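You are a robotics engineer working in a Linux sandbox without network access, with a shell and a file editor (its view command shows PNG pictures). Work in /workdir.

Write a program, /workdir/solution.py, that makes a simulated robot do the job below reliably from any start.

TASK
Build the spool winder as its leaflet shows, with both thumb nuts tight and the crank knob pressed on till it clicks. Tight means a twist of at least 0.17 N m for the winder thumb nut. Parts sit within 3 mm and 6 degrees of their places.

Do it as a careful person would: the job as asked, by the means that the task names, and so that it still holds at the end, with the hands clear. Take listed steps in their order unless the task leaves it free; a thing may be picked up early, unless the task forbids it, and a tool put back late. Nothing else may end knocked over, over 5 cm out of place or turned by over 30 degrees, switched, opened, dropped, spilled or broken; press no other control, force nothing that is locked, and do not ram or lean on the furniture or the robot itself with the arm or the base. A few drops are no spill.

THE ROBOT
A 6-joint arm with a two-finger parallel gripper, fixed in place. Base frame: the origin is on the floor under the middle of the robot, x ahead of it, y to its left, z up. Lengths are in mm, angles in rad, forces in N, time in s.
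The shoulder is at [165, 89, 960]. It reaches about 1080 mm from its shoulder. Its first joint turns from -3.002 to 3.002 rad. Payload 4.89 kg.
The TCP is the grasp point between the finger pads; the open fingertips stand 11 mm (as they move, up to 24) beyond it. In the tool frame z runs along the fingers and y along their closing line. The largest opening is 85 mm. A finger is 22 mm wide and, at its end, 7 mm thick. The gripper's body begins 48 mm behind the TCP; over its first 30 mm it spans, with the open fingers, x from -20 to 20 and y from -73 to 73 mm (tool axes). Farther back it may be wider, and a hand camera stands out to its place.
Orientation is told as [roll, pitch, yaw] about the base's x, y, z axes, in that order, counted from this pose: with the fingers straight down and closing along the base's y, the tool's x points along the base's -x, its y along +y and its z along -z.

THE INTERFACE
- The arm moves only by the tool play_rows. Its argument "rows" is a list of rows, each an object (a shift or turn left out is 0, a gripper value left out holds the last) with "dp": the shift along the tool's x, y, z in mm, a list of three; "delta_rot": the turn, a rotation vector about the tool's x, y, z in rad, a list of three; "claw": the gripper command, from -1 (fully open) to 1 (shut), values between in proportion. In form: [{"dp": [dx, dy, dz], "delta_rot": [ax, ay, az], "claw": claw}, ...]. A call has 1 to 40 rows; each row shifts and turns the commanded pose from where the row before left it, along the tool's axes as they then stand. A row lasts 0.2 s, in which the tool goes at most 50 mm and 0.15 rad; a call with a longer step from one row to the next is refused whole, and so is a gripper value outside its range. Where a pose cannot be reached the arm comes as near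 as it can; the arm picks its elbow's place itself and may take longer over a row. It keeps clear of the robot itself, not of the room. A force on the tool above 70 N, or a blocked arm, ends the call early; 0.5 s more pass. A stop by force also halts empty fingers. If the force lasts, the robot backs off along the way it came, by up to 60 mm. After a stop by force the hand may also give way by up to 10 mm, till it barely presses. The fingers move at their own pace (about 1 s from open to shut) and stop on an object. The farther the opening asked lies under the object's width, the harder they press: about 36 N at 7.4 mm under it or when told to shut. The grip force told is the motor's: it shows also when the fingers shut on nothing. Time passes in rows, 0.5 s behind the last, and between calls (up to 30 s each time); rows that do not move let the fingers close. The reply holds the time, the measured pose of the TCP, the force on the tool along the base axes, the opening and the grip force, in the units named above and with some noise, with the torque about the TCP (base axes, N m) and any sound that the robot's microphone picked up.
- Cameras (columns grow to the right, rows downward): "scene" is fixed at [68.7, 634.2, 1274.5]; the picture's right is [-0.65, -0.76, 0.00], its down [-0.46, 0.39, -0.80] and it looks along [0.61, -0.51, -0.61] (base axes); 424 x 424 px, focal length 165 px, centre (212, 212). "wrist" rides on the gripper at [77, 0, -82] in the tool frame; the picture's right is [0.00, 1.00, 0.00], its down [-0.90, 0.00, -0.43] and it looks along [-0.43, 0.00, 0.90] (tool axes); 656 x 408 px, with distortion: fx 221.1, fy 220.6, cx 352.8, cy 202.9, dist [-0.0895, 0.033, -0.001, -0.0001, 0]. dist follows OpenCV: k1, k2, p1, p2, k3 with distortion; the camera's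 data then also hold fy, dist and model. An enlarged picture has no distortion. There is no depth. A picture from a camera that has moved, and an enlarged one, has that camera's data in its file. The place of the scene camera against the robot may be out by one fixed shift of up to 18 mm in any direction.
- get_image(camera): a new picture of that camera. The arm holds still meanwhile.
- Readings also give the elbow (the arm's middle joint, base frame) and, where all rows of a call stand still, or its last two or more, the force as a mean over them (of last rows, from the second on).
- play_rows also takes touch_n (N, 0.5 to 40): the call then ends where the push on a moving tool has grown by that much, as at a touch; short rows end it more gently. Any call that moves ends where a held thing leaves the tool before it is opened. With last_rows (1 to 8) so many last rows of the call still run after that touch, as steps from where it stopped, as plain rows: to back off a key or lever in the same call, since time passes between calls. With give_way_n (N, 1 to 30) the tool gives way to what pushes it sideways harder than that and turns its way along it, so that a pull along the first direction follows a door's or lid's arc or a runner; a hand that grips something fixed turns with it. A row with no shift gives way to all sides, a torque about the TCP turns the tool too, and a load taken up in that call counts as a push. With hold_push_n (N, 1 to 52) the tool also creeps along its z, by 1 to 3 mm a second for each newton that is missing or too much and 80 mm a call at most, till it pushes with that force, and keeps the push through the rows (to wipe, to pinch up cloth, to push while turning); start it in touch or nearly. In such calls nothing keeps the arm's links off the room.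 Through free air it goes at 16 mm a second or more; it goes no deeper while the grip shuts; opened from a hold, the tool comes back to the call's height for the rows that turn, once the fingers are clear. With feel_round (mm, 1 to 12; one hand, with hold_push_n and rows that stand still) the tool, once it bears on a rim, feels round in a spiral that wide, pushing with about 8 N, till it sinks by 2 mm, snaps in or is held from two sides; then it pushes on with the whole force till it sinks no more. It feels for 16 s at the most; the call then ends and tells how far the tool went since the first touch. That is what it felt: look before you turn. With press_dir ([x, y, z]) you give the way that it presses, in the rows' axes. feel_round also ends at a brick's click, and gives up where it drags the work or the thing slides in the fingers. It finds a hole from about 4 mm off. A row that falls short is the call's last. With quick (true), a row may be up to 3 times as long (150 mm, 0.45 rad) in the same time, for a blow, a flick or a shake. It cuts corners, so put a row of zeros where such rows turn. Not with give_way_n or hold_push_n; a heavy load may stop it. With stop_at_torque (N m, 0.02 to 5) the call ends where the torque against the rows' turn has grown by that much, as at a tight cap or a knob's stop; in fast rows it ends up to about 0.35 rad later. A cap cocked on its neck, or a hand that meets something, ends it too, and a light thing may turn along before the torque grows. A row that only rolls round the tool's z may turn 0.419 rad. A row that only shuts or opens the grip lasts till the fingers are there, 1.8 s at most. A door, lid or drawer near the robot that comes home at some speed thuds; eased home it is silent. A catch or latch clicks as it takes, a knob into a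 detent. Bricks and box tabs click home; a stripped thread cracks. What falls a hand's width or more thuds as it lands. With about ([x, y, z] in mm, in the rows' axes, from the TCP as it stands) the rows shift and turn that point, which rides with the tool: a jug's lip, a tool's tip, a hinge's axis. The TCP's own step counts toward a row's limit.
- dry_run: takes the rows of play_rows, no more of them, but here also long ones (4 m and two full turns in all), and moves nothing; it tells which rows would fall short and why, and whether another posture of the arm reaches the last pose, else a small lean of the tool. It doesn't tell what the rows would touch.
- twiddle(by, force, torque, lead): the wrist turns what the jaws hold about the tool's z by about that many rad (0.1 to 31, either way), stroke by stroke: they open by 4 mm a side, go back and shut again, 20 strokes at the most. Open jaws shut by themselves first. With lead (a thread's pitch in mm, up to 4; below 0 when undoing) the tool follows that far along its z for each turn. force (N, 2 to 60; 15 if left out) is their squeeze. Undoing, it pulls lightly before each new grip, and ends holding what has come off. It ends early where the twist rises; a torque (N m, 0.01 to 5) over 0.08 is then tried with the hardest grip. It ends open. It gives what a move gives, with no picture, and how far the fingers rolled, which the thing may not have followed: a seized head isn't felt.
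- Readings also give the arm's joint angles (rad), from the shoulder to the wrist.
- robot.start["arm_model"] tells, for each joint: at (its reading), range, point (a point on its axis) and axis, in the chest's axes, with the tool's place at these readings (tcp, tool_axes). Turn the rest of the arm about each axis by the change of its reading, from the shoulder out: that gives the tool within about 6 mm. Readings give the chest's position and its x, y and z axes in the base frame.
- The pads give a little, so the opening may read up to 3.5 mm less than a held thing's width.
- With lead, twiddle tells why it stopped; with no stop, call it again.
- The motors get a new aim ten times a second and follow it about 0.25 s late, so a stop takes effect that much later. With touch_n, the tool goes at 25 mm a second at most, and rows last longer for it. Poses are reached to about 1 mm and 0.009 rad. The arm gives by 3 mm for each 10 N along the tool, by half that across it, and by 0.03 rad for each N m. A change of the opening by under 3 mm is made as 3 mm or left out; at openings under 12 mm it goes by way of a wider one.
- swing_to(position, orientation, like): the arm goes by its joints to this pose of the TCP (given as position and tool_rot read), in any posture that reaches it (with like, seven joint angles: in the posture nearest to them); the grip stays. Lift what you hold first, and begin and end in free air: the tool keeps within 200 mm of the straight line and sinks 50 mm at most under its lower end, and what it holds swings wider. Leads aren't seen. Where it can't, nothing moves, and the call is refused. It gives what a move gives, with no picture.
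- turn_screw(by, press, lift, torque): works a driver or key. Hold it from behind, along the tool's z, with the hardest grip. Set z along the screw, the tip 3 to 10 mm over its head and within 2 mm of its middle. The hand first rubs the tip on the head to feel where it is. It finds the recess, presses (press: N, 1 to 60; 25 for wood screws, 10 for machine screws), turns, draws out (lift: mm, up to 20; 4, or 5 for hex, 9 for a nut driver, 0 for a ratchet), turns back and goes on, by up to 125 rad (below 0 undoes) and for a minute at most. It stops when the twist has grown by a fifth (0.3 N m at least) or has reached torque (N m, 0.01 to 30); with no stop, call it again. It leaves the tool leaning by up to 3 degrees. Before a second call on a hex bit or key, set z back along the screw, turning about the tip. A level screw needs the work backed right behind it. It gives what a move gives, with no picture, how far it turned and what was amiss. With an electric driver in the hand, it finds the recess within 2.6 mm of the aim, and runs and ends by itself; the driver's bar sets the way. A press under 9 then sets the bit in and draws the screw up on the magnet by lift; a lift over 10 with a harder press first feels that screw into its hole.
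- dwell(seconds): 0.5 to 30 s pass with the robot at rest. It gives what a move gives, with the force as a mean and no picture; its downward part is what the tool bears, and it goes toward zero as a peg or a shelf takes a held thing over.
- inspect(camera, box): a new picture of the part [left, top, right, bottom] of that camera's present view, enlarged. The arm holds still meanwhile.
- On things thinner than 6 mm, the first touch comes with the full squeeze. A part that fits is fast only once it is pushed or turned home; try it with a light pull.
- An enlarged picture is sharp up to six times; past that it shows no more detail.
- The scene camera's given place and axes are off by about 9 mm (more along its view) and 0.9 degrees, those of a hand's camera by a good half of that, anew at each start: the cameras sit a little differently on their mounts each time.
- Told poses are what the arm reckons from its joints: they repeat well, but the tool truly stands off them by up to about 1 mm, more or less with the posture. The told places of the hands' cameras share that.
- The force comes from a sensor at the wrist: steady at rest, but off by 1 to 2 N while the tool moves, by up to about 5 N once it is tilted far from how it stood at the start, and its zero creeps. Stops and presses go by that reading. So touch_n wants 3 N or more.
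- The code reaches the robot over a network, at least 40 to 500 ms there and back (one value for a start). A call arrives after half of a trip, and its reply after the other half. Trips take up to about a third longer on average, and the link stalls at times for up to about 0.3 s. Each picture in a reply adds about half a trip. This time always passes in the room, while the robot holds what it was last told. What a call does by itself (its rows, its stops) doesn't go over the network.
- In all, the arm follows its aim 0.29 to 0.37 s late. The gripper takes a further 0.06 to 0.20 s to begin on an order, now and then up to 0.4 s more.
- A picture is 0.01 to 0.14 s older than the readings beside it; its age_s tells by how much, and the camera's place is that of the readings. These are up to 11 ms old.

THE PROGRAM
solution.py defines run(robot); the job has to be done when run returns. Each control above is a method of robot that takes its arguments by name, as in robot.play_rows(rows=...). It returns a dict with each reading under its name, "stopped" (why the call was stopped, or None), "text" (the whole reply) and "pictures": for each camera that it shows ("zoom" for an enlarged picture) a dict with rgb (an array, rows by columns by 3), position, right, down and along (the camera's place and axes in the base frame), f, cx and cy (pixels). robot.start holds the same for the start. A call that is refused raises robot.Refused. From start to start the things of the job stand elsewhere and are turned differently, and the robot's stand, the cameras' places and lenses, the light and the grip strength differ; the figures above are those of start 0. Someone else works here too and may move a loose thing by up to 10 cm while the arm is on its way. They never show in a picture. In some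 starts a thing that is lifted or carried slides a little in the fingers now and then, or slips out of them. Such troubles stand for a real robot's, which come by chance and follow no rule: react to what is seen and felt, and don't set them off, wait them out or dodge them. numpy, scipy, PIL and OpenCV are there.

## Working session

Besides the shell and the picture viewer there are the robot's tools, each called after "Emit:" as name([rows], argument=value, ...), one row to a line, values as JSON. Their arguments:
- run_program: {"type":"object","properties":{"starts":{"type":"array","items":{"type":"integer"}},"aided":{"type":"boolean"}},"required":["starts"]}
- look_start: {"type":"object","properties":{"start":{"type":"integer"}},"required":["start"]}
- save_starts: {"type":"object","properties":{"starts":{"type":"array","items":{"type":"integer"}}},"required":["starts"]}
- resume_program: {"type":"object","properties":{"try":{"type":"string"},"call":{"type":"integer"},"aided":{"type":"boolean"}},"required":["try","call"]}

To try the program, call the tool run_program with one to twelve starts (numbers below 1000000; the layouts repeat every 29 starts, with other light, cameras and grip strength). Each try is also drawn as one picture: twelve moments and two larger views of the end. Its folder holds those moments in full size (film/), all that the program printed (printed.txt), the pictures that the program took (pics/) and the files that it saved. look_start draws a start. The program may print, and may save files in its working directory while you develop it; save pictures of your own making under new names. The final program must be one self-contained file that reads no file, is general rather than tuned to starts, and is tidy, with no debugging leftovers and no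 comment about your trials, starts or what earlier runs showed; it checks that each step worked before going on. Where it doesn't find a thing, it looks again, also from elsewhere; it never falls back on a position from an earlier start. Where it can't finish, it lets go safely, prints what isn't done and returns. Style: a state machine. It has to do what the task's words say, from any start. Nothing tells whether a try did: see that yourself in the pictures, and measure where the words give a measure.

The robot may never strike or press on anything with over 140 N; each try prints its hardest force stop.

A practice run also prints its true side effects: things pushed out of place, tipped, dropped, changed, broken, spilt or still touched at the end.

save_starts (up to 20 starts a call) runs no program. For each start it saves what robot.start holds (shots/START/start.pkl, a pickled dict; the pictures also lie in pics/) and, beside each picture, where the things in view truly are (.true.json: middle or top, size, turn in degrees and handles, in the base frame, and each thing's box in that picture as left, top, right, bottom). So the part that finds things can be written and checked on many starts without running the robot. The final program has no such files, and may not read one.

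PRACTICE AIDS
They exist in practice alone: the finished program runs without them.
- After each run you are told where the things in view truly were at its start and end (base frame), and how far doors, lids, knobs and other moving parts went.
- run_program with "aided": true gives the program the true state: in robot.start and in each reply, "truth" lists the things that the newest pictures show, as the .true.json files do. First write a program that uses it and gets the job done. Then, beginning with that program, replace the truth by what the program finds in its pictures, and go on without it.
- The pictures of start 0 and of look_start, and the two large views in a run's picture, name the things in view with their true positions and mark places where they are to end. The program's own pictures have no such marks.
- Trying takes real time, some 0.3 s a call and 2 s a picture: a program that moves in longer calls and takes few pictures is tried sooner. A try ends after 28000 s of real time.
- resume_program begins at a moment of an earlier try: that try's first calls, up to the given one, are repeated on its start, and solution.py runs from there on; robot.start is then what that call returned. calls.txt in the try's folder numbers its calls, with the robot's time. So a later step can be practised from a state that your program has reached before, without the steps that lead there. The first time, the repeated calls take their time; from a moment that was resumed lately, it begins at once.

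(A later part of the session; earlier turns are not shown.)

```bash
cd /workdir; cat dev/p2_vision.py
```

```text
# ----------------------------------------------------------------------------- shape models

OUTLINE, CREASE, HOLE = 0, 1, 2
DIRECTIONS = 16


class Shape:
    """Convex solids with their edges, in the thing's own frame (z up, foot at the origin)."""

    def __init__(self, colour=None, spacing=1.6):
        self.colour, self.spacing = colour, spacing
        self.solids, self.cones, self.corners = [], [], []
        self.samples = np.zeros((0, 10))

    def add_edges(self, points, tangents, outward, kind):
        block = np.column_stack([points, tangents, outward, np.full(len(points), kind)])
        self.samples = np.vstack([self.samples, block])

    def ring(self, centre, radius, rise, kind):
        count = int(np.clip(2 * np.pi * radius / self.spacing, 20, 64))
        radial = np.array([heading(a) for a in np.arange(count) * 2 * np.pi / count])
        self.add_edges(centre + radius * radial, np.cross(UP, radial), radial + UP * rise, kind)

    def line(self, a, b, outward, kind=CREASE):
        count = int(np.clip(norm(b - a) / self.spacing, 2, 40))
        along = (np.arange(count)[:, None] + 0.5) / count
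        self.add_edges(a + (b - a) * along, np.tile(unit(b - a), (count, 1)), np.tile(outward, (count, 1)), kind)

    def solid(self, bottom, top):
        """The convex solid between two level polygons, listed anticlockwise."""
        normals = np.cross(np.roll(bottom, -1, 0) - bottom, top - bottom)
        normals /= np.linalg.norm(normals, axis=1, keepdims=True)
        offsets = np.r_[(normals * bottom).sum(1) - 0.2, top[0, 2] - 0.1, -bottom[0, 2] - 0.1]
        corners = np.vstack([bottom, top])
        radius = np.linalg.norm(corners - corners.mean(0), axis=1).max()
        self.solids.append((np.vstack([normals, UP, -UP]), offsets, corners.mean(0), radius))
        self.corners.append(corners)
        return normals

    def turned(self, profile, at=(0.0, 0.0), rims=None):
        """A body of revolution; the profile lists (radius, height) from the bottom up."""
        middle = vec(*at, 0.0)
        radial = np.array([heading(a) for a in np.arange(20) * np.pi / 10])
        for (r0, z0), (r1, z1) in zip(profile, profile[1:]):
            if z1 > z0:
                self.solid(middle + r0 * radial + UP * z0, middle + r1 * radial + UP * z1)
                self.cones.append((middle, r0, z0, r1, z1))
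        for k in range(len(profile)) if rims is None else rims:
            radius, z = profile[k]
            below = k > 0 and profile[k - 1][1] < z
            above = k + 1 < len(profile) and profile[k + 1][1] > z
            self.ring(middle + UP * z, radius, float(below) - float(above), CREASE)
        return self

    def block(self, x, y, z, taper=0.0, edges=True):
        """A box between the given limits whose top is narrower by taper on each side."""
        signs = np.array([[-1, -1], [1, -1], [1, 1], [-1, 1]])
        middle, half = vec(sum(x), sum(y)) / 2, vec(x[1] - x[0], y[1] - y[0]) / 2
        bottom = np.column_stack([middle + signs * half, np.full(4, z[0])])
        top = np.column_stack([middle + signs * (half - taper), np.full(4, z[1])])
        normals = self.solid(bottom, top)
        for k in range(4 if edges else 0):
            self.line(top[k], top[(k + 1) % 4], normals[k] + UP)
            self.line(bottom[k], bottom[(k + 1) % 4], normals[k] - UP)
            self.line(bottom[k], top[k], normals[k] + normals[k - 1])
        return self

    def bore(self, radius, *heights, at=(0.0, 0.0)):
        for z in heights:
            self.ring(vec(*at, z), radius, 0.0, HOLE)
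        return self

    @property
    def vertices(self):
        return np.vstack(self.corners)

    def crossings(self, eye, points, slack=0.05):
        """Whether the sight lines to the points meet the shape before them, and at all."""
        rays = points - eye
        length = np.linalg.norm(rays, axis=1)
        before, anywhere = np.zeros(len(points), bool), np.zeros(len(points), bool)
        if not len(points):
            return before, anywhere
        sight = unit(rays.mean(0))
        spread = np.arccos(np.clip((rays @ sight / length).min(), -1.0, 1.0))
        for normals, offsets, middle, radius in self.solids:
            distance = max(norm(middle - eye), radius)
            if distance > radius and np.arccos(min(sight @ (middle - eye) / distance, 1.0)) > spread + np.arcsin(radius / distance):
                continue
            slope = rays @ normals.T
            slope[np.abs(slope) < 1e-9] = 1e-9
            at = (offsets - normals @ eye) / slope
            enter = np.where(slope < 0, at, 0.0).max(1)
            meets = enter < np.where(slope > 0, at, np.inf).min(1)
            anywhere |= meets
            before |= meets & ((1 - enter) * length > slack)
        return before, anywhere

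    def reaches(self, points, margin):
        """Whether any of the points lies in the shape or within the margin of it."""
        return any(((points @ normals.T - offsets).max(1) < margin).any() for normals, offsets, _, _ in self.solids)

    def edges_from(self, eye):
        """The visible edge samples: points, tangents, outward directions and kinds."""
        blocks = [self.samples]
        for middle, r0, z0, r1, z1 in self.cones:
            offset = eye - middle
            slope = (r1 - r0) / (z1 - z0)
            cosine = (r0 + slope * (offset[2] - z0)) / max(norm(offset[:2]), 1e-6)
            count = min(int((z1 - z0) / self.spacing), 24)
            if abs(cosine) < 0.98 and count:
                along = (np.arange(count)[:, None] + 0.5) / count
                for side in (-1, 1):
                    radial = heading(bearing(offset) + side * np.arccos(cosine))
                    a, b = middle + r0 * radial + UP * z0, middle + r1 * radial + UP * z1
                    rest = np.tile(np.r_[unit(b - a), radial, CREASE], (count, 1))
                    blocks.append(np.column_stack([a + (b - a) * along, rest]))
        rows = np.vstack(blocks)
        hidden, backed = self.crossings(eye, rows[:, :3])
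        rows[(rows[:, 9] == CREASE) & ~backed, 9] = OUTLINE
        rows = rows[~hidden]
        return rows[:, :3], rows[:, 3:6], rows[:, 6:9], rows[:, 9]


def finger_shape(opening, margin=0.8):
    """The two fingers, with the links behind them, in the tool frame."""
    shape, tip = Shape(), fingertip(opening)
    for inner, outer, half_width, z in ((0.0, 8.0, 11.0, (tip - 38.0, tip)), (6.0, 16.0, 9.0, (tip - 38.0, tip - 4.0)),
                                        (0.5, 34.0, 19.0, (-70.0, tip - 37.0))):
        for side in (-1, 1):
            y = sorted((side * (opening / 2 + inner - margin), side * (opening / 2 + outer + margin)))
            shape.block((-half_width - margin, half_width + margin), y, (z[0], z[1] + margin), edges=False)
    return shape


# ----------------------------------------------------------------------------- colours

HUES = {"orange": (19, 9, 0.66), "yellow": (48, 10, 0.68), "green": (138, 22, 0.38), "teal": (176, 16, 0.38),
        "blue": (216, 18, 0.45), "purple": (260, 20, 0.35), "pink": (336, 9, 0.42), "red": (353, 9, 0.55),
        "rust": (23, 12, 0.55)}


def ramp(value, low, high):
    return np.clip((value - low) / (high - low), 0.0, 1.0)


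def likeness(rgb, colour):
    """How much white-balanced pixels look like the colour, from 0 to 1."""
    if not rgb.size:
        return np.zeros(rgb.shape[:-1])
    hsv = cv2.cvtColor(np.ascontiguousarray(rgb, np.float32).reshape(-1, 1, 3), cv2.COLOR_RGB2HSV)
    hue, saturation, value = hsv.reshape(-1, 3).T
    if colour in HUES:
        middle, width, least = HUES[colour]
        result = (ramp(np.abs(wrap(hue - middle, 360.0)), width * 1.3, width * 0.7)
                  * ramp(saturation, least - 0.08, least + 0.08) * ramp(value, 15.0, 35.0))
    elif colour == "black":
        result = ramp(value, 85.0, 50.0) * ramp(saturation * value, 26.0, 14.0)
    elif colour == "white":
        result = ramp(value, 55.0, 90.0) * ramp(saturation, 0.38, 0.24)
    else:
        result = np.zeros_like(hue)
    return result.reshape(rgb.shape[:-1])


# ----------------------------------------------------------------------------- fitting shapes to edges

def sample(image, pixels):
    flat = np.asarray(pixels, np.float32).reshape(-1, pixels.shape[-2], 2)
    values = cv2.remap(image, flat[..., 0], flat[..., 1], cv2.INTER_LINEAR, borderMode=cv2.BORDER_REPLICATE)
    return values.reshape(pixels.shape[:-1] + image.shape[2:])


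def outline_gate(inside, outside, colour):
    """How well the colours on the two sides of an edge suit the outline of a thing of this colour."""
    if colour is None:
        return 1.0
    if colour == "white":
        return 0.15 + 0.85 * inside
    return 0.15 + 0.35 * inside + 0.5 * np.clip(inside - outside, 0, 1)


def edge_strength(profiles, kinds, colour, step):
    """Evidence for an edge of each kind along colour profiles that run from inside to outside."""
    slope = ndimage.gaussian_filter1d(profiles, 0.8, axis=1, order=1, mode="nearest") / step
    size = np.sqrt((slope ** 2).mean(-1))
    gate = np.full(size.shape, 0.6)
    gate[kinds == HOLE] = slope[kinds == HOLE].mean(-1) > 0
    outline = kinds == OUTLINE
    like = np.pad(likeness(profiles[outline], colour), ((0, 0), (3, 3)), mode="edge")
    gate[outline] = outline_gate(like[:, :-6], like[:, 6:], colour)
    return size, gate * size / (size + 1.5)


class Edges:
    """The edge samples of a shape that one picture can show."""

    def __init__(self, shape, pose, picture, blockers=(), limit=None):
        self.picture, self.colour = picture, shape.colour
        points, tangents, outward, kinds = shape.edges_from(pose.inverse().apply(picture.camera.p))
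        world = pose.apply(points)
        pixels = picture.project(world)
        keep = picture.contains(pixels)
        for other, where in list(blockers) + picture.blockers:
            back = where.inverse()
            keep &= ~other.crossings(back.apply(picture.camera.p), back.apply(world), slack=1.5)[0]
        self.share = keep.mean() if len(keep) else 0.0
        along = picture.project(world + 0.1 * tangents @ pose.R.T) - pixels
        length = np.linalg.norm(along, axis=1)
        keep &= length > 0.025 * picture.scale_at(pose.p)
        normals = along[:, ::-1] * vec(1, -1) / np.maximum(length, 1e-9)[:, None]
        out = picture.project(world + 0.1 * outward @ pose.R.T) - pixels
        normals *= np.where((normals * out).sum(1) < 0, -1.0, 1.0)[:, None]
        chosen = np.flatnonzero(keep)
        if limit and len(chosen) > limit:
            chosen = chosen[np.linspace(0, len(chosen) - 1, limit).astype(int)]
        self.points, self.pixels = points[chosen], pixels[chosen]
        self.normals, self.kinds = normals[chosen], kinds[chosen]
        self.scale = picture.scale_at(pose.p)
        self.bins = np.rint(np.arctan2(*self.normals.T[::-1]) * DIRECTIONS / (2 * np.pi)).astype(int) % DIRECTIONS
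        self.sides = (self.bins + 2) % DIRECTIONS // 4
        self.possible = np.bincount(self.sides, np.where(self.kinds == CREASE, 0.6, 1.0), 4)

    def match(self, reach):
        """Finds the best edge within reach (mm) across each sample; sets offsets and weights."""
        self.offsets = self.weights = np.zeros(len(self.points))
        if not len(self.points):
            return self
        reach = max(reach * self.scale, 1.5)
        step = max(1.0, reach / 20)
        steps = step * np.arange(-int(reach / step) - 5, int(reach / step) + 6)
        line = self.pixels[:, None] + self.normals[:, None] * steps[:, None]
        aside = self.normals[:, None, ::-1] * vec(1.5, -1.5)
        profiles = sum(sample(self.picture.smooth, line + k * aside) for k in (-1, 0, 1)) / 3
        size, strength = edge_strength(profiles, self.kinds, self.colour, step)
        peak = (size[:, 1:-1] >= size[:, :-2]) & (size[:, 1:-1] > size[:, 2:]) & (np.abs(steps[1:-1]) <= reach + 0.5)
        best = (strength[:, 1:-1] * peak * np.exp(-(steps[1:-1] / reach) ** 2)).argmax(1)
        row = np.arange(len(best))
        left, middle, right = size[row, best], size[row, best + 1], size[row, best + 2]
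        fine = np.clip(0.5 * (left - right) / np.minimum(left - 2 * middle + right, -1e-9), -0.5, 0.5)
        self.offsets = steps[best + 1] + step * fine
        self.weights = strength[row, best + 1] * peak[row, best]
        return self

    def misses(self, pose):
        """How far (mm) the samples at this pose lie from the matched edges."""
        pixels = self.picture.project(pose.apply(self.points))
        return (((pixels - self.pixels) * self.normals).sum(1) - self.offsets) / self.scale


def solve_robustly(misses, weights, spreads, softness, start):
    """Gauss-Newton steps on parameters with a zero-mean prior; outliers lose their weight."""
    x = start.copy()
    free = np.flatnonzero(spreads > 0)
    error = misses(x)
    nudges = np.minimum(spreads[free] * 1e-2, 1e-3)
    slopes = np.column_stack([(misses(x + np.eye(len(x))[k] * h) - error) / h for k, h in zip(free, nudges)])
    change = np.zeros(len(free))
    for _ in range(5):
        w = weights / (1 + ((error + slopes @ change) / softness) ** 2) / (4 * softness ** 2)
        prior = 1 / spreads[free] ** 2
        change = -np.linalg.solve(slopes.T @ (slopes * w[:, None]) + np.diag(prior),
                                  slopes.T @ (w * error) + prior * x[free])
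    x[free] += change
    return x


@dataclass
class Fit:
    pose: Pose
    quality: float
    share: float


def agreement(found, possible):
    """The share of the evidence that was found; a side of the outline that lacks it counts heavily."""
    shares = found / np.maximum(possible, 1e-6)[:, None]
    return (possible @ np.sqrt(shares)) ** 2 / max(possible.sum(), 1e-6)


def judge(shape, pose, pictures, blockers=()):
    """The share of the shape's edges that the pictures confirm at this pose."""
    views = [Edges(shape, pose, picture, blockers).match(0.5) for picture in pictures]
    total = 0.0
    for view in views:
        found = np.bincount(view.sides, view.weights / (1 + (view.offsets / max(0.3 * view.scale, 1.0)) ** 2), 4)
        total += agreement(found[:, None], view.possible)[0]
    return Fit(pose, total / (sum(view.possible.sum() for view in views) + 5.0), float(np.mean([v.share for v in views])))


def refine(shape, pose, pictures, spreads, axes=np.eye(3), pivot=None, reaches=(2.0, 1.2, 0.7, 0.5), blockers=()):
    """Fits the pose to the pictures' edges. spreads are the prior's shifts and turns along axes."""
    pivot = pose.p if pivot is None else pose.apply(pivot)

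    def moved(x):
        return pose.turned(axes @ x[3:], pivot).shifted(axes @ x[:3])

    x = np.zeros(6)
    for reach in reaches:
        views = [Edges(shape, moved(x), picture, blockers).match(reach) for picture in pictures]
        weights = np.concatenate([v.weights for v in views])
        if weights.sum() < 3:
            break
        x = solve_robustly(lambda y: np.concatenate([v.misses(moved(y)) for v in views]),
                           weights, np.array(spreads, float), 0.3 * reach, x)
    return judge(shape, moved(x), pictures, blockers)


class EdgeMaps:
    """Coarse maps of edge evidence by kind and direction, for searching a picture quickly."""

    RESOLUTION = 2.0

    def __init__(self, picture, colour, point):
        self.picture = picture
        self.zoom = min(1.0, self.RESOLUTION / picture.scale_at(point))
        small = cv2.resize(picture.smooth, None, fx=self.zoom, fy=self.zoom, interpolation=cv2.INTER_AREA)
        dx, dy = (cv2.Sobel(small, cv2.CV_32F, *order, scale=1 / 8) for order in ((1, 0), (0, 1)))
        whole = np.sqrt((dx ** 2 + dy ** 2).mean(-1))
        like = likeness(small, colour).astype(np.float32)
        self.maps = np.zeros((3, DIRECTIONS) + whole.shape, np.float32)
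        for k in range(DIRECTIONS):
            c, s = heading(2 * np.pi * k / DIRECTIONS)[:2]
            slope = c * dx + s * dy
            size = np.sqrt((slope ** 2).mean(-1))
            strength = size / (size + 3.0) * (size / (whole + 1e-6)) ** 4
            inside, outside = (cv2.warpAffine(like, np.array([[1, 0, side * c], [0, 1, side * s]]), like.shape[::-1],
                                              borderMode=cv2.BORDER_REPLICATE) for side in (1.5, -1.5))
            gate = outline_gate(inside, outside, colour)
            for kind, evidence in ((OUTLINE, gate * strength), (CREASE, 0.6 * strength),
                                   (HOLE, strength * (slope.mean(-1) > 0))):
                self.maps[kind, k] = cv2.GaussianBlur(cv2.dilate(evidence.astype(np.float32), np.ones((3, 3))), (0, 0), 1.0)

    def scores(self, edges, pose, shifts):
        """Summed evidence for the edges with the pose shifted by each of the shifts."""
        centre = pose.apply(edges.points.mean(0))
        moves = np.rint((self.picture.project(centre + shifts) - self.picture.project(centre)) * self.zoom).astype(int)
        low, size = moves.min(0), np.ptp(moves, axis=0) + 1
        total = np.zeros((4, *size[::-1]), np.float32)
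        corners = np.rint((edges.pixels + 0.5) * self.zoom - 0.5).astype(int) + low
        for (x, y), kind, k, side in zip(corners, edges.kinds.astype(int), edges.bins, edges.sides):
            patch = self.maps[kind, k, max(y, 0):max(y + size[1], 0), max(x, 0):max(x + size[0], 0)]
            total[side, max(-y, 0):max(-y, 0) + patch.shape[0], max(-x, 0):max(-x, 0) + patch.shape[1]] += patch
        return agreement(total[:, moves[:, 1] - low[1], moves[:, 0] - low[0]], edges.possible)


def edge_maps(pictures, colour, point, radius):
    return [EdgeMaps(picture.around(point, radius), colour, point) for picture in pictures]


def search(shape, poses, shifts, maps, blockers=()):
    """Each pose at its best shift with its score, the one that agrees most with the maps first."""
    ranked = []
    for pose in poses:
        total, possible = np.zeros(len(shifts)), 20.0
        for edge_map in maps:
            edges = Edges(shape, pose, edge_map.picture, blockers, limit=110)
            if len(edges.points):
                total += edge_map.scores(edges, pose, shifts)
                possible += edges.possible.sum()
        best = total.argmax()
        ranked.append((total[best] / possible, pose.shifted(shifts[best])))
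    return sorted(ranked, key=lambda item: -item[0])


def grid(*axes):
    return np.stack(np.meshgrid(*axes, indexing="ij"), -1).reshape(-1, len(axes)).astype(float)


def span(reach, step=1.0):
    return step * np.arange(-int(reach / step), int(reach / step) + 1)
```

```bash
cd /workdir; cat dev/p3_kit.py dev/p4_parts.py dev/p5_world.py
```

```text
# ----------------------------------------------------------------------------- the kit

AXLE_HOLES = [vec(x, 0.0, 0.0) for x in (-75.95, -18.65, 38.65, 80.95)]
POST_HOLE = vec(-5.95, 58.0, 0.0)
STUDS = [vec(-135.95, 0.0, 0.0), vec(135.95, 0.0, 0.0)]
PLATE_HOLES = np.array(AXLE_HOLES + [POST_HOLE])
BRIDGE_LENGTH = 300.0
BOARD, TABLE = -16.0, -25.0
BOARD_X, BOARD_Y = (-398.0, 402.0), (-200.2, 139.8)
PLATE_X, PLATE_Y = (-150.0, 152.0), (-46.0, 72.0)
RACK_LIMITS = (190.2, 390.2), (90.5, 117.0), (BOARD, BOARD + 14.0)
RACK_PLACES = [vec(206.2 + 42.0 * k, 104.0, BOARD) for k in range(5)]


def fixtures_shape():
    """The kit's board with its plate, rack, studs, rests and pins."""
    shape = Shape().block(BOARD_X, BOARD_Y, (TABLE, BOARD)).block(PLATE_X, PLATE_Y, (BOARD, 0))
    shape.block(*RACK_LIMITS)
    for stud in STUDS:
        shape.turned([(2.9, 0), (2.9, 58)], at=stud[:2])
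    for x in (-98.5, 100.5):
        shape.block((x - 5, x + 5), (-154, -95), (BOARD, BOARD + 10))
    for place in grid(206.2 + 55.0 * np.arange(4), (-22.3, 37.6)):
        shape.turned([(2, BOARD), (2, BOARD + 6)], at=place)
    return shape.turned([(4.6, BOARD), (4.6, BOARD + 6)], at=(335.3, -116.0))


FIXTURES = fixtures_shape()
RACK = Shape().block(*RACK_LIMITS)
STUD = Shape().turned([(2.9, -58), (2.9, -0.9), (2.0, 0)], rims=(0, 2))
BRIDGE_REST = vec(0.0, -125.0, BOARD + 10.0)
SURROUNDINGS = Shape().block((-800, 800), (350, 500), (TABLE, 270)).block((650, 800), (-450, 500), (TABLE, 270))


def plate_shape():
    shape = Shape()
    for hole in AXLE_HOLES:
        shape.bore(4.05, 0.0, at=hole[:2])
    return shape.bore(5.05, 0.0, at=POST_HOLE[:2])


def blobs(mask, least=1):
    """The pixel coordinates of each connected region."""
    labels, _ = ndimage.label(mask)
    found = []
    for k, box in enumerate(ndimage.find_objects(labels)):
        rows, columns = np.nonzero(labels[box] == k + 1)
        if len(rows) >= least:
            found.append(np.column_stack([columns + box[1].start, rows + box[0].start]).astype(float))
    return found


def spot_bridge(picture, viewer):
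    """The pose of a level teal bar of the bridge's proportions, y pointing away from the viewer."""
    best = None
    for pixels in blobs(likeness(picture.smooth, "teal") > 0.5, 150):
        if picture.rays(pixels)[:, 2].max() > -0.2 or not picture.contains(pixels).all():
            continue
        flat = picture.on_level(pixels, picture.camera.p[2] - 400.0)
        middle, sides, angle = cv2.minAreaRect(flat[:, :2].astype(np.float32))
        misfit = abs(np.log(max(sides) / max(min(sides), 1.0) / 7.3))
        scale = (BRIDGE_LENGTH + 2.0) / max(sides)
        if misfit < 0.3 and 0.4 < scale < 2.0 and (best is None or misfit < best[0]):
            place = picture.camera.p + (vec(*middle, flat[0, 2]) - picture.camera.p) * scale
            yaw = np.radians(angle) + (np.pi / 2 if sides[1] > sides[0] else 0.0)
            if heading(yaw + np.pi / 2) @ (place - viewer) < 0:
                yaw += np.pi
            best = misfit, Pose(place, turn(UP * yaw))


def spot_plate(picture, level):
    """The kit frame from the pattern of the plate's five holes, which lie near this level."""
    grey = np.log(picture.smooth.mean(2) + 10.0)
    size = 2.6 * picture.f / (picture.camera.p[2] - level)
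    dark = cv2.GaussianBlur(grey, (0, 0), 2 * size) - cv2.GaussianBlur(grey, (0, 0), 0.7 * size)
    rows, columns = np.nonzero((dark == ndimage.maximum_filter(dark, int(4 * size))) & (dark > 0.06))
    order = np.argsort(-dark[rows, columns])[:80]
    spots = picture.on_level(np.column_stack([columns, rows])[order], level) @ vec(1, 0, 0).astype(complex)
    spots += 1j * picture.on_level(np.column_stack([columns, rows])[order], level)[:, 1]
    model = PLATE_HOLES[:, 0] + 1j * PLATE_HOLES[:, 1]
    best = None
    for first in spots:
        for last in spots:
            factor = (last - first) / (model[3] - model[0])
            if 0.85 < abs(factor) < 1.15:
                misfit = np.abs((first + factor * (model - model[0]))[:, None] - spots).min(1).max()
                if misfit < 2.5 and (best is None or misfit < best[0]):
                    origin = first - factor * model[0]
                    place = picture.camera.p + (vec(origin.real, origin.imag, level) - picture.camera.p) / abs(factor)
                    best = misfit, Pose(place, turn(UP * np.angle(factor)))


def plate_holes_in(picture, kit):
    """Where the picture shows the plate's holes, or None."""
    shape = plate_shape()
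    _, guess = search(shape, [kit], grid(span(16, 0.5), span(16, 0.5), [0]), [EdgeMaps(picture, None, kit.p)])[0]
    fit = refine(shape, guess, [picture], (3, 3, 8, 0.015, 0.015, 0.02), reaches=(3.0, 2.5, 1.5, 0.8, 0.5))
    return picture.project(fit.pose.apply(PLATE_HOLES)) if fit.quality > 0.4 and fit.share > 0.7 else None


def adjust(sightings, kit, level=None):
    """The camera's mounting error and the kit frame that explain all sightings of the plate."""
    def unpack(x):
        place = kit.p + x[6:9] if level is None else vec(*(kit.p + x[6:9])[:2], level)
        return Pose(x[:3], turn(x[3:6])), Pose(place, turn(UP * x[9]) @ kit.R)

    def misses(x):
        mount, frame = unpack(x)
        parts = [x[:3] / 200, x[3:6], x[8:9] / 1000]
        for picture, pixels in sightings:
            picture.camera = picture.told @ mount
            parts.append((picture.project(frame.apply(PLATE_HOLES)) - pixels).ravel() / picture.scale_at(frame.p))
        return np.concatenate(parts)

    result = least_squares(misses, np.zeros(10), x_scale=[1, 1, 1, .005, .005, .005, 1, 1, 1, .005],
                           loss="soft_l1", f_scale=0.3)
    return (*unpack(result.x), float(np.sqrt(np.mean(result.fun ** 2))))


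def white_balance(picture, kit):
    """Channel gains that make the plate neutral and the board of a standard brightness."""
    def median(x, y, z):
        return np.median(sample(picture.smooth, picture.project(kit.apply(grid(x, y, [z])))[None])[0], axis=0)

    plate = median(span(110, 5), 20 + span(12, 4), 0.0)
    wood = median(span(140, 5), -75 + span(12, 4), -16.0)
    gains = plate.mean() / plate * vec(0.965, 0.995, 1.04)
    return gains * 175.0 / (wood * gains).max()


# ----------------------------------------------------------------------------- the parts

@dataclass(eq=False)
class Kind:
    """A kind of part. The pads take it by the cylinder of this width between the two heights."""
    name: str
    shape: Shape
    width: float
    zone: tuple
    spin: float = 0.0            # the period of its looks about its axis; 0 when it is round
    reversible: bool = False     # either end may point up
    teeth: tuple = ()            # (tip radius, bottom, top) of each ring of teeth
    peg_offset: float = 0.0      # how far along x the peg on its top stands from its axis

    def __post_init__(self):
        self.bulk = Shape()
        self.bulk.solids, self.bulk.corners = list(self.shape.solids), list(self.shape.corners)
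        for radius, bottom, top in self.teeth:
            self.bulk.turned([(radius, bottom), (radius, top)], rims=())
        corners = self.bulk.vertices
        self.height = corners[:, 2].max()
        self.centre = (corners.min(0) + corners.max(0)) / 2
        self.radius = np.linalg.norm(corners - self.centre, axis=1).max()
        self.points = np.vstack([corners, self.shape.samples[::2, :3]])
        self.peg = vec(self.peg_offset, 0.0, self.height)


def gear_shape(colour, root, shaft):
    return Shape(colour).turned([(root, 0), (root, 10.5), (10, 10.5), (10, shaft)], rims=(1, 2, 3))


def with_square(shape, z):
    side = (-6.25, 6.25)
    return shape.block(side, side, (z, z + 12.9)).block(side, side, (z + 12.9, z + 15.4), taper=1.3)


def bridge_shape():
    shape = Shape("teal", spacing=2.5).block((-149.9, 149.9), (-18.9, 18.9), (0, 9.8))
    for place, radius in zip(STUDS + AXLE_HOLES, (3.45, 3.45, 10.6, 4.5, 4.5, 10.6)):
        shape.bore(radius, 0, 9.8, at=place[:2])
    return shape


def crank_shape():
    shape = Shape("orange").turned([(13, 0), (13, 12)]).block((10, CRANK_ARM), (-8, 8), (0, 11.3))
    shape.turned([(8, 0), (8, 11.3)], at=(CRANK_ARM, 0), rims=())
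    shape.turned([(4, 11.3), (4, 27), (3, 28)], at=(CRANK_ARM, 0))
    for k in range(4):
        side, along = 6.5 * heading(k * np.pi / 2), 6.5 * heading((k + 1) * np.pi / 2)
        shape.line(side - along + UP * 12, side + along + UP * 12, side, HOLE)
    return shape


CRANK_ARM = 36.0
AXLE = Kind("axle", Shape().turned([(2.8, 0), (4, 1.2), (4, 52.6), (2.7, 53.8)]), 8, (2, 52), reversible=True)
SPACER = Kind("spacer", Shape("white").turned([(9, 0), (9, 11.7)]).bore(4.6, 0, 11.7), 18, (0, 11.7), reversible=True)
CRANK_GEAR = Kind("crank gear", with_square(gear_shape("orange", 35.3, 44.3), 44.3), 20, (10.5, 44),
                  spin=np.pi / 2, teeth=((42, 0, 10.5),))
DOUBLE_GEAR = Kind("double gear", Shape("blue").turned(
    [(14.2, 0), (14.2, 12), (32.2, 12), (32.2, 22.5), (9.9, 22.5), (9.9, 32.3)], rims=(3, 4, 5)).bore(4.25, 0, 32.3),
    20, (22.5, 32.3), teeth=((21, 0, 12), (39, 12, 22.5)))
IDLER_GEAR = Kind("idler gear", gear_shape("yellow", 17.3, 20.4).bore(4.25, 0, 20.4), 20, (10.5, 20.4),
                  teeth=((24, 0, 10.5),))
SPINDLE_GEAR = Kind("spindle gear", with_square(gear_shape("green", 17.3, 32.1), 32.1), 20, (10.5, 32),
                    spin=np.pi / 2, teeth=((24, 0, 10.5),))
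PILLAR = Kind("pillar", Shape("black").turned([(8.9, 0), (8.9, 33.7)]).bore(3.3, 0, 33.7), 18, (0, 33.7), reversible=True)
BRIDGE = Kind("bridge", bridge_shape(), 38, (0, 9.8), spin=2 * np.pi)
NUT = Kind("thumb nut", Shape("red").turned([(7, 0), (7, 4), (11.85, 4), (11.85, 14)], rims=(0, 2, 3)).bore(3.6, 0, 14),
           24, (4, 14))
CRANK = Kind("crank", crank_shape(), 26, (0, 12), spin=2 * np.pi, peg_offset=CRANK_ARM)
HUB = Kind("spool hub", Shape("white").turned(
    [(13.1, 0), (13.1, 20.5), (35.9, 20.5), (35.9, 24.5), (26, 24.5), (26, 50), (21.9, 61.6)], rims=(0, 2, 3, 4, 6)),
    52, (24.5, 50))
POST = Kind("guide post", Shape("purple").turned(
    [(5, 0), (5, 11), (7.85, 11), (7.85, 97.3), (3, 97.3), (3, 114.7), (2.2, 115.6)], rims=(0, 2, 3, 4, 6)), 16, (11, 97))
KNOB = Kind("crank knob", Shape("black").turned([(9.65, 0), (9.65, 14.4), (10.75, 25.3), (8.5, 29.8)], rims=(0, 3)).bore(4.9, 0),
            20.5, (0, 26))
ROLLER = Kind("guide roller", Shape("pink").turned(
    [(12.9, 0), (12.9, 4.5), (9, 6), (9, 10), (12.9, 11.5), (12.9, 16)], rims=(0, 1, 4, 5)).bore(3.4, 0, 16),
    26, (0, 16), reversible=True)


@dataclass(eq=False)
class Part:
    kind: Kind
    pose: Pose
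    placed: bool = False
    measured: bool = False

    @property
    def centre(self):
        return self.pose.apply(self.kind.centre)

    def overlaps(self, other):
        return any(a.kind.bulk.reaches(a.pose.inverse().apply([b.centre]), 4.0) for a, b in ((self, other), (other, self)))


# ----------------------------------------------------------------------------- keeping clear

def box_points(x, y, z, spacing):
    """Points on the faces of a box."""
    axes = [np.linspace(low, high, int(np.ceil((high - low) / spacing)) + 1) for low, high in (x, y, z)]
    points = grid(*axes)
    return points[((points == points.min(0)) | (points == points.max(0))).any(1)]


@lru_cache(maxsize=None)
def hand_points(opening):
    """Points on the fingers and on the rest of the hand, in the tool frame."""
    half, tip = opening / 2, fingertip(opening)
    finger = np.vstack([box_points((-11, 11), (half, half + 7.5), (tip - 38, tip), 3.7),
                        box_points((-8, 8), (half + 7.5, half + 15), (tip - 36, tip - 6), 4.0),
                        box_points((-19, 19), (half, half + 32), (tip - 60, tip - 38), 7.0)])
    link = box_points((-20, 20), (0, max(half + 32, 62)), (-90, -48), 8.0)
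    body = np.vstack([box_points((60, 94), (-12, 12), (-112, -81), 8.0), box_points((-53, -29), (-15, 15), (-117, -82), 8.0),
                      box_points((-36, 36), (-38, 38), (-180, -90), 9.0)])
    mirror = vec(1, -1, 1)
    return np.vstack([finger, finger * mirror]), np.vstack([link, link * mirror, body])


class Terrain:
    """The height of everything that the hand has to keep clear of, over a grid in the kit frame."""

    CORNER, SIZE = vec(-800.0, -450.0), (950, 1600)
    TIGHT, ROOMY, WIDE, ARM = 1, 5, 20, 60

    def __init__(self, kit, kin, solids, cloths):
        self.back, self.kin, self.maps = kit.inverse(), kin, {}
        self.heights = np.maximum(np.full(self.SIZE, TABLE, np.float32), cloths)
        for corners in solids:
            local = self.back.apply(corners)
            cells = np.rint((cv2.convexHull(local[:, :2].astype(np.float32))[:, 0] - self.CORNER) * 16).astype(np.int32)
            low = np.clip(cells.min(0) // 16, 0, None)
            patch = self.heights[low[1]:max(cells[:, 1].max() // 16 + 2, 0), low[0]:max(cells[:, 0].max() // 16 + 2, 0)]
            if patch.size:
                mask = cv2.fillConvexPoly(np.zeros(patch.shape, np.uint8), cells - 16 * low, 1, shift=4)
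                patch[mask > 0] = np.maximum(patch[mask > 0], local[:, 2].max())

    def gaps(self, points, margin):
        """How far each point stands above all that lies within the margin round it."""
        if margin not in self.maps:
            self.maps[margin] = cv2.dilate(self.heights, np.ones((2 * margin + 1,) * 2, np.uint8))
        local = self.back.apply(points)
        cells = np.clip(np.rint(local[:, :2] - self.CORNER).astype(int), 0, np.array(self.SIZE[::-1]) - 1)
        return local[:, 2] - self.maps[margin][cells[:, 1], cells[:, 0]]

    def hand_gap(self, tool, opening, margin):
        fingers, body = hand_points(round(opening))
        return min(self.gaps(tool.apply(fingers), margin).min(),
                   self.gaps(tool.apply(body), max(margin, self.ROOMY)).min() - 4.0)

    def arm_gap(self, tool):
        return self.gaps(self.kin.solve(tool)[2], self.ARM).min() - self.ARM

    def hides(self, point, eye, beyond):
        """The share of sight lines to a small patch round the point that something blocks."""
        sight = unit(eye - point)
        patch = point + grid(span(8, 4), span(8, 4), [0]) @ frame_along(sight).T
        lines = patch[:, None] + sight * np.arange(beyond, 150.0, 3.0)[:, None]
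        return float((self.gaps(lines.reshape(-1, 3), self.TIGHT).reshape(len(patch), -1).min(1) < 0).mean())


class World:
    """What is known of the kit, the parts and the things round them."""

    def __init__(self, kin, kit):
        self.kin, self.kit, self.parts = kin, kit, []
        self.cloths = np.full(Terrain.SIZE, BOARD + 62.0, np.float32)

    def terrain(self, without=None):
        solids = [self.kit.apply(corners) for shape in (FIXTURES, SURROUNDINGS) for corners in shape.corners]
        solids += [part.pose.apply(corners) for part in self.parts if part is not without
                   for corners in part.kind.bulk.corners]
        return Terrain(self.kit, self.kin, solids, self.cloths)

    def ground(self, points):
        """The height of the plate, the board or the table under the points."""
        x, y, _ = self.kit.inverse().apply(points).T
        on = [(x > left) & (x < right) & (y > front) & (y < back)
              for (left, right), (front, back) in ((PLATE_X, PLATE_Y), (BOARD_X, BOARD_Y))]
        return self.kit.p[2] + np.select(on, (0.0, BOARD), TABLE)

    def carries(self, kind, pose):
        """Whether the part at this pose rests on the ground, neither floating nor sunk."""
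        points = pose.apply(kind.points)
        return -5.0 < (points[:, 2] - self.ground(points)).min() < 3.0

    def free_spots(self, part, near):
        """Places on the board where the part can stand with room round it, the handiest first."""
        terrain = self.terrain(part)
        spots = self.kit.apply(grid(np.arange(-370, 380, 10), np.arange(-175, 120, 10), [BOARD]))
        ring = np.array([heading(a) for a in np.arange(12) * np.pi / 6])
        radius = np.linalg.norm(part.kind.points[:, :2], axis=1).max()
        points = spots[:, None] + np.vstack([ring * (radius + 20.0), ring * radius / 2])
        flat = terrain.gaps(points.reshape(-1, 3), terrain.WIDE).reshape(len(spots), -1).min(1) > -1.0
        under = (spots[:, None] + ring * (radius + 8.0)).reshape(-1, 3)
        inside = self.ground(under).reshape(len(spots), -1).min(1) > spots[:, 2] - 1.0
        chosen = []
        for spot in sorted(spots[flat & inside], key=lambda spot: norm(spot - near) + 0.5 * norm(spot - part.centre)):
            if self.kin.solve(Pose(spot + UP * 40.0, tool_rotation(self.kin.azimuth(spot))))[0] > 40.0 and all(
                    norm(spot - other) > 50.0 for other in chosen):
                chosen.append(spot)
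            if len(chosen) == 4:
                break
        return chosen

    def blockers(self, point, without=None):
        """The shapes near this point that can hide something."""
        return [(FIXTURES, self.kit)] + [(part.kind.bulk, part.pose) for part in self.parts if part is not without
                                         and norm(part.centre - point) < part.kind.radius + 110.0]


class Pilot:
    """Takes the hand, with what it holds, from place to place above the terrain."""

    def __init__(self, arm, eye, world):
        self.arm, self.eye, self.world, self.kin = arm, eye, world, arm.kin

    def go(self, poses, **options):
        stopped = self.arm.follow(poses, **options)
        if stopped:
            raise Setback("the arm stopped on its way: " + stopped)

    def travel(self, goal, terrain, load=None, opening=None, floor=False):
        """Rises as far as the way needs, goes round the first joint and sinks to the goal."""
        openings = {self.arm.opening, opening or self.arm.opening}

        def lowest_safe(pose):
            gap = min(terrain.arm_gap(pose), *(terrain.hand_gap(pose, width, terrain.WIDE) for width in openings))
            if load is not None:
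                gap = min(gap, terrain.gaps(pose.apply(load), terrain.WIDE).min())
            return pose.p[2] + max(0.0, 18.0 - gap)

        path = [self.arm.aim] + self.arm.arc(self.arm.aim, goal, step=25.0)
        levels = ndimage.maximum_filter1d([lowest_safe(pose) for pose in path], 5, mode="nearest")
        levels = np.minimum(np.maximum.accumulate(levels), np.maximum.accumulate(levels[::-1])[::-1])
        path = [pose.shifted(UP * (level - pose.p[2])) for pose, level in zip(path, levels)]
        if path[0].p[2] > self.arm.aim.p[2] + 2.0:
            self.go(self.arm.line(self.arm.aim, path[0], 20.0))
        path[0] = self.arm.aim
        way = [pose for a, b in zip(path, path[1:]) for pose in self.arm.line(a, b, 45.0, 0.14)]
        if path[-1].p[2] > goal.p[2] + 2.0:
            self.go(way, opening=opening)
            way, opening = self.arm.line(self.arm.aim, goal, 20.0), None
        self.go(way, opening=opening, rest=1)
        self.arm.aim = self.arm.pose
        if norm(goal.p - self.arm.aim.p) > 4.0:
            self.arm.settle(goal)
        if norm(goal.p - self.arm.aim.p) > 4.0:
            raise Setback("the arm fell short of a pose")

    def can_look_from(self, tool, terrain):
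        return (self.kin.allows(tool) and terrain.hand_gap(tool, MAX_OPENING, terrain.WIDE) > 15.0
                and terrain.arm_gap(tool) > 15.0)

    def look_from(self, point, yaw, slant, distance, terrain):
        """Takes the camera to the nearest thing to this view that the arm can reach."""
        azimuth = self.kin.azimuth(point)
        for share, more in ((1.0, 0.0), (1.0, 0.15), (1.0, 0.3), (0.5, 0.3), (0.5, 0.5), (0.0, 0.5), (0.0, 0.7)):
            for lean in (-0.25, 0.1):
                tool = self.eye.viewpoint(point, azimuth + share * wrap(yaw - azimuth), slant + more, distance,
                                          slant + more + lean)
                if self.can_look_from(tool, terrain):
                    return self.travel(tool, terrain, opening=MAX_OPENING)
        raise Setback("no place to look from")

    def study(self, point, radius, count, terrain, earlier=(), slant=0.6):
        """Close pictures of the ball round the point, from well separated and open sides."""
        azimuth, views = self.kin.azimuth(point), []
        for side, steep, further in grid(span(2.4, 0.4), (slant - 0.3, slant, slant + 0.3), (0, 70, 140)):
            for lean in (-0.35, -0.05):
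                tool = self.eye.viewpoint(point, azimuth + side, steep, 185.0 + radius + further, steep + lean)
                if self.can_look_from(tool, terrain):
                    camera = tool.apply(CAMERA_IN_TOOL.p)
                    cost = (0.12 * abs(side) + 0.8 * abs(steep - slant) + further / 300
                            + 1.5 * terrain.hides(point, camera, min(radius, 20.0)))
                    views.append((cost, unit(camera - point), tool))
                    break
        if not views:
            raise Setback("no place to look from")
        sights, pictures = [unit(picture.camera.p - point) for picture in earlier], []
        for _ in range(count):
            _, sight, tool = min(views, key=lambda view: view[0] + sum(
                3.0 * max(0.0, 0.8 - angle_between(view[1], other)) for other in sights))
            sights.append(sight)
            self.travel(tool, terrain, opening=MAX_OPENING)
            pictures.append(self.eye.close_up(point, radius))
        return pictures
```

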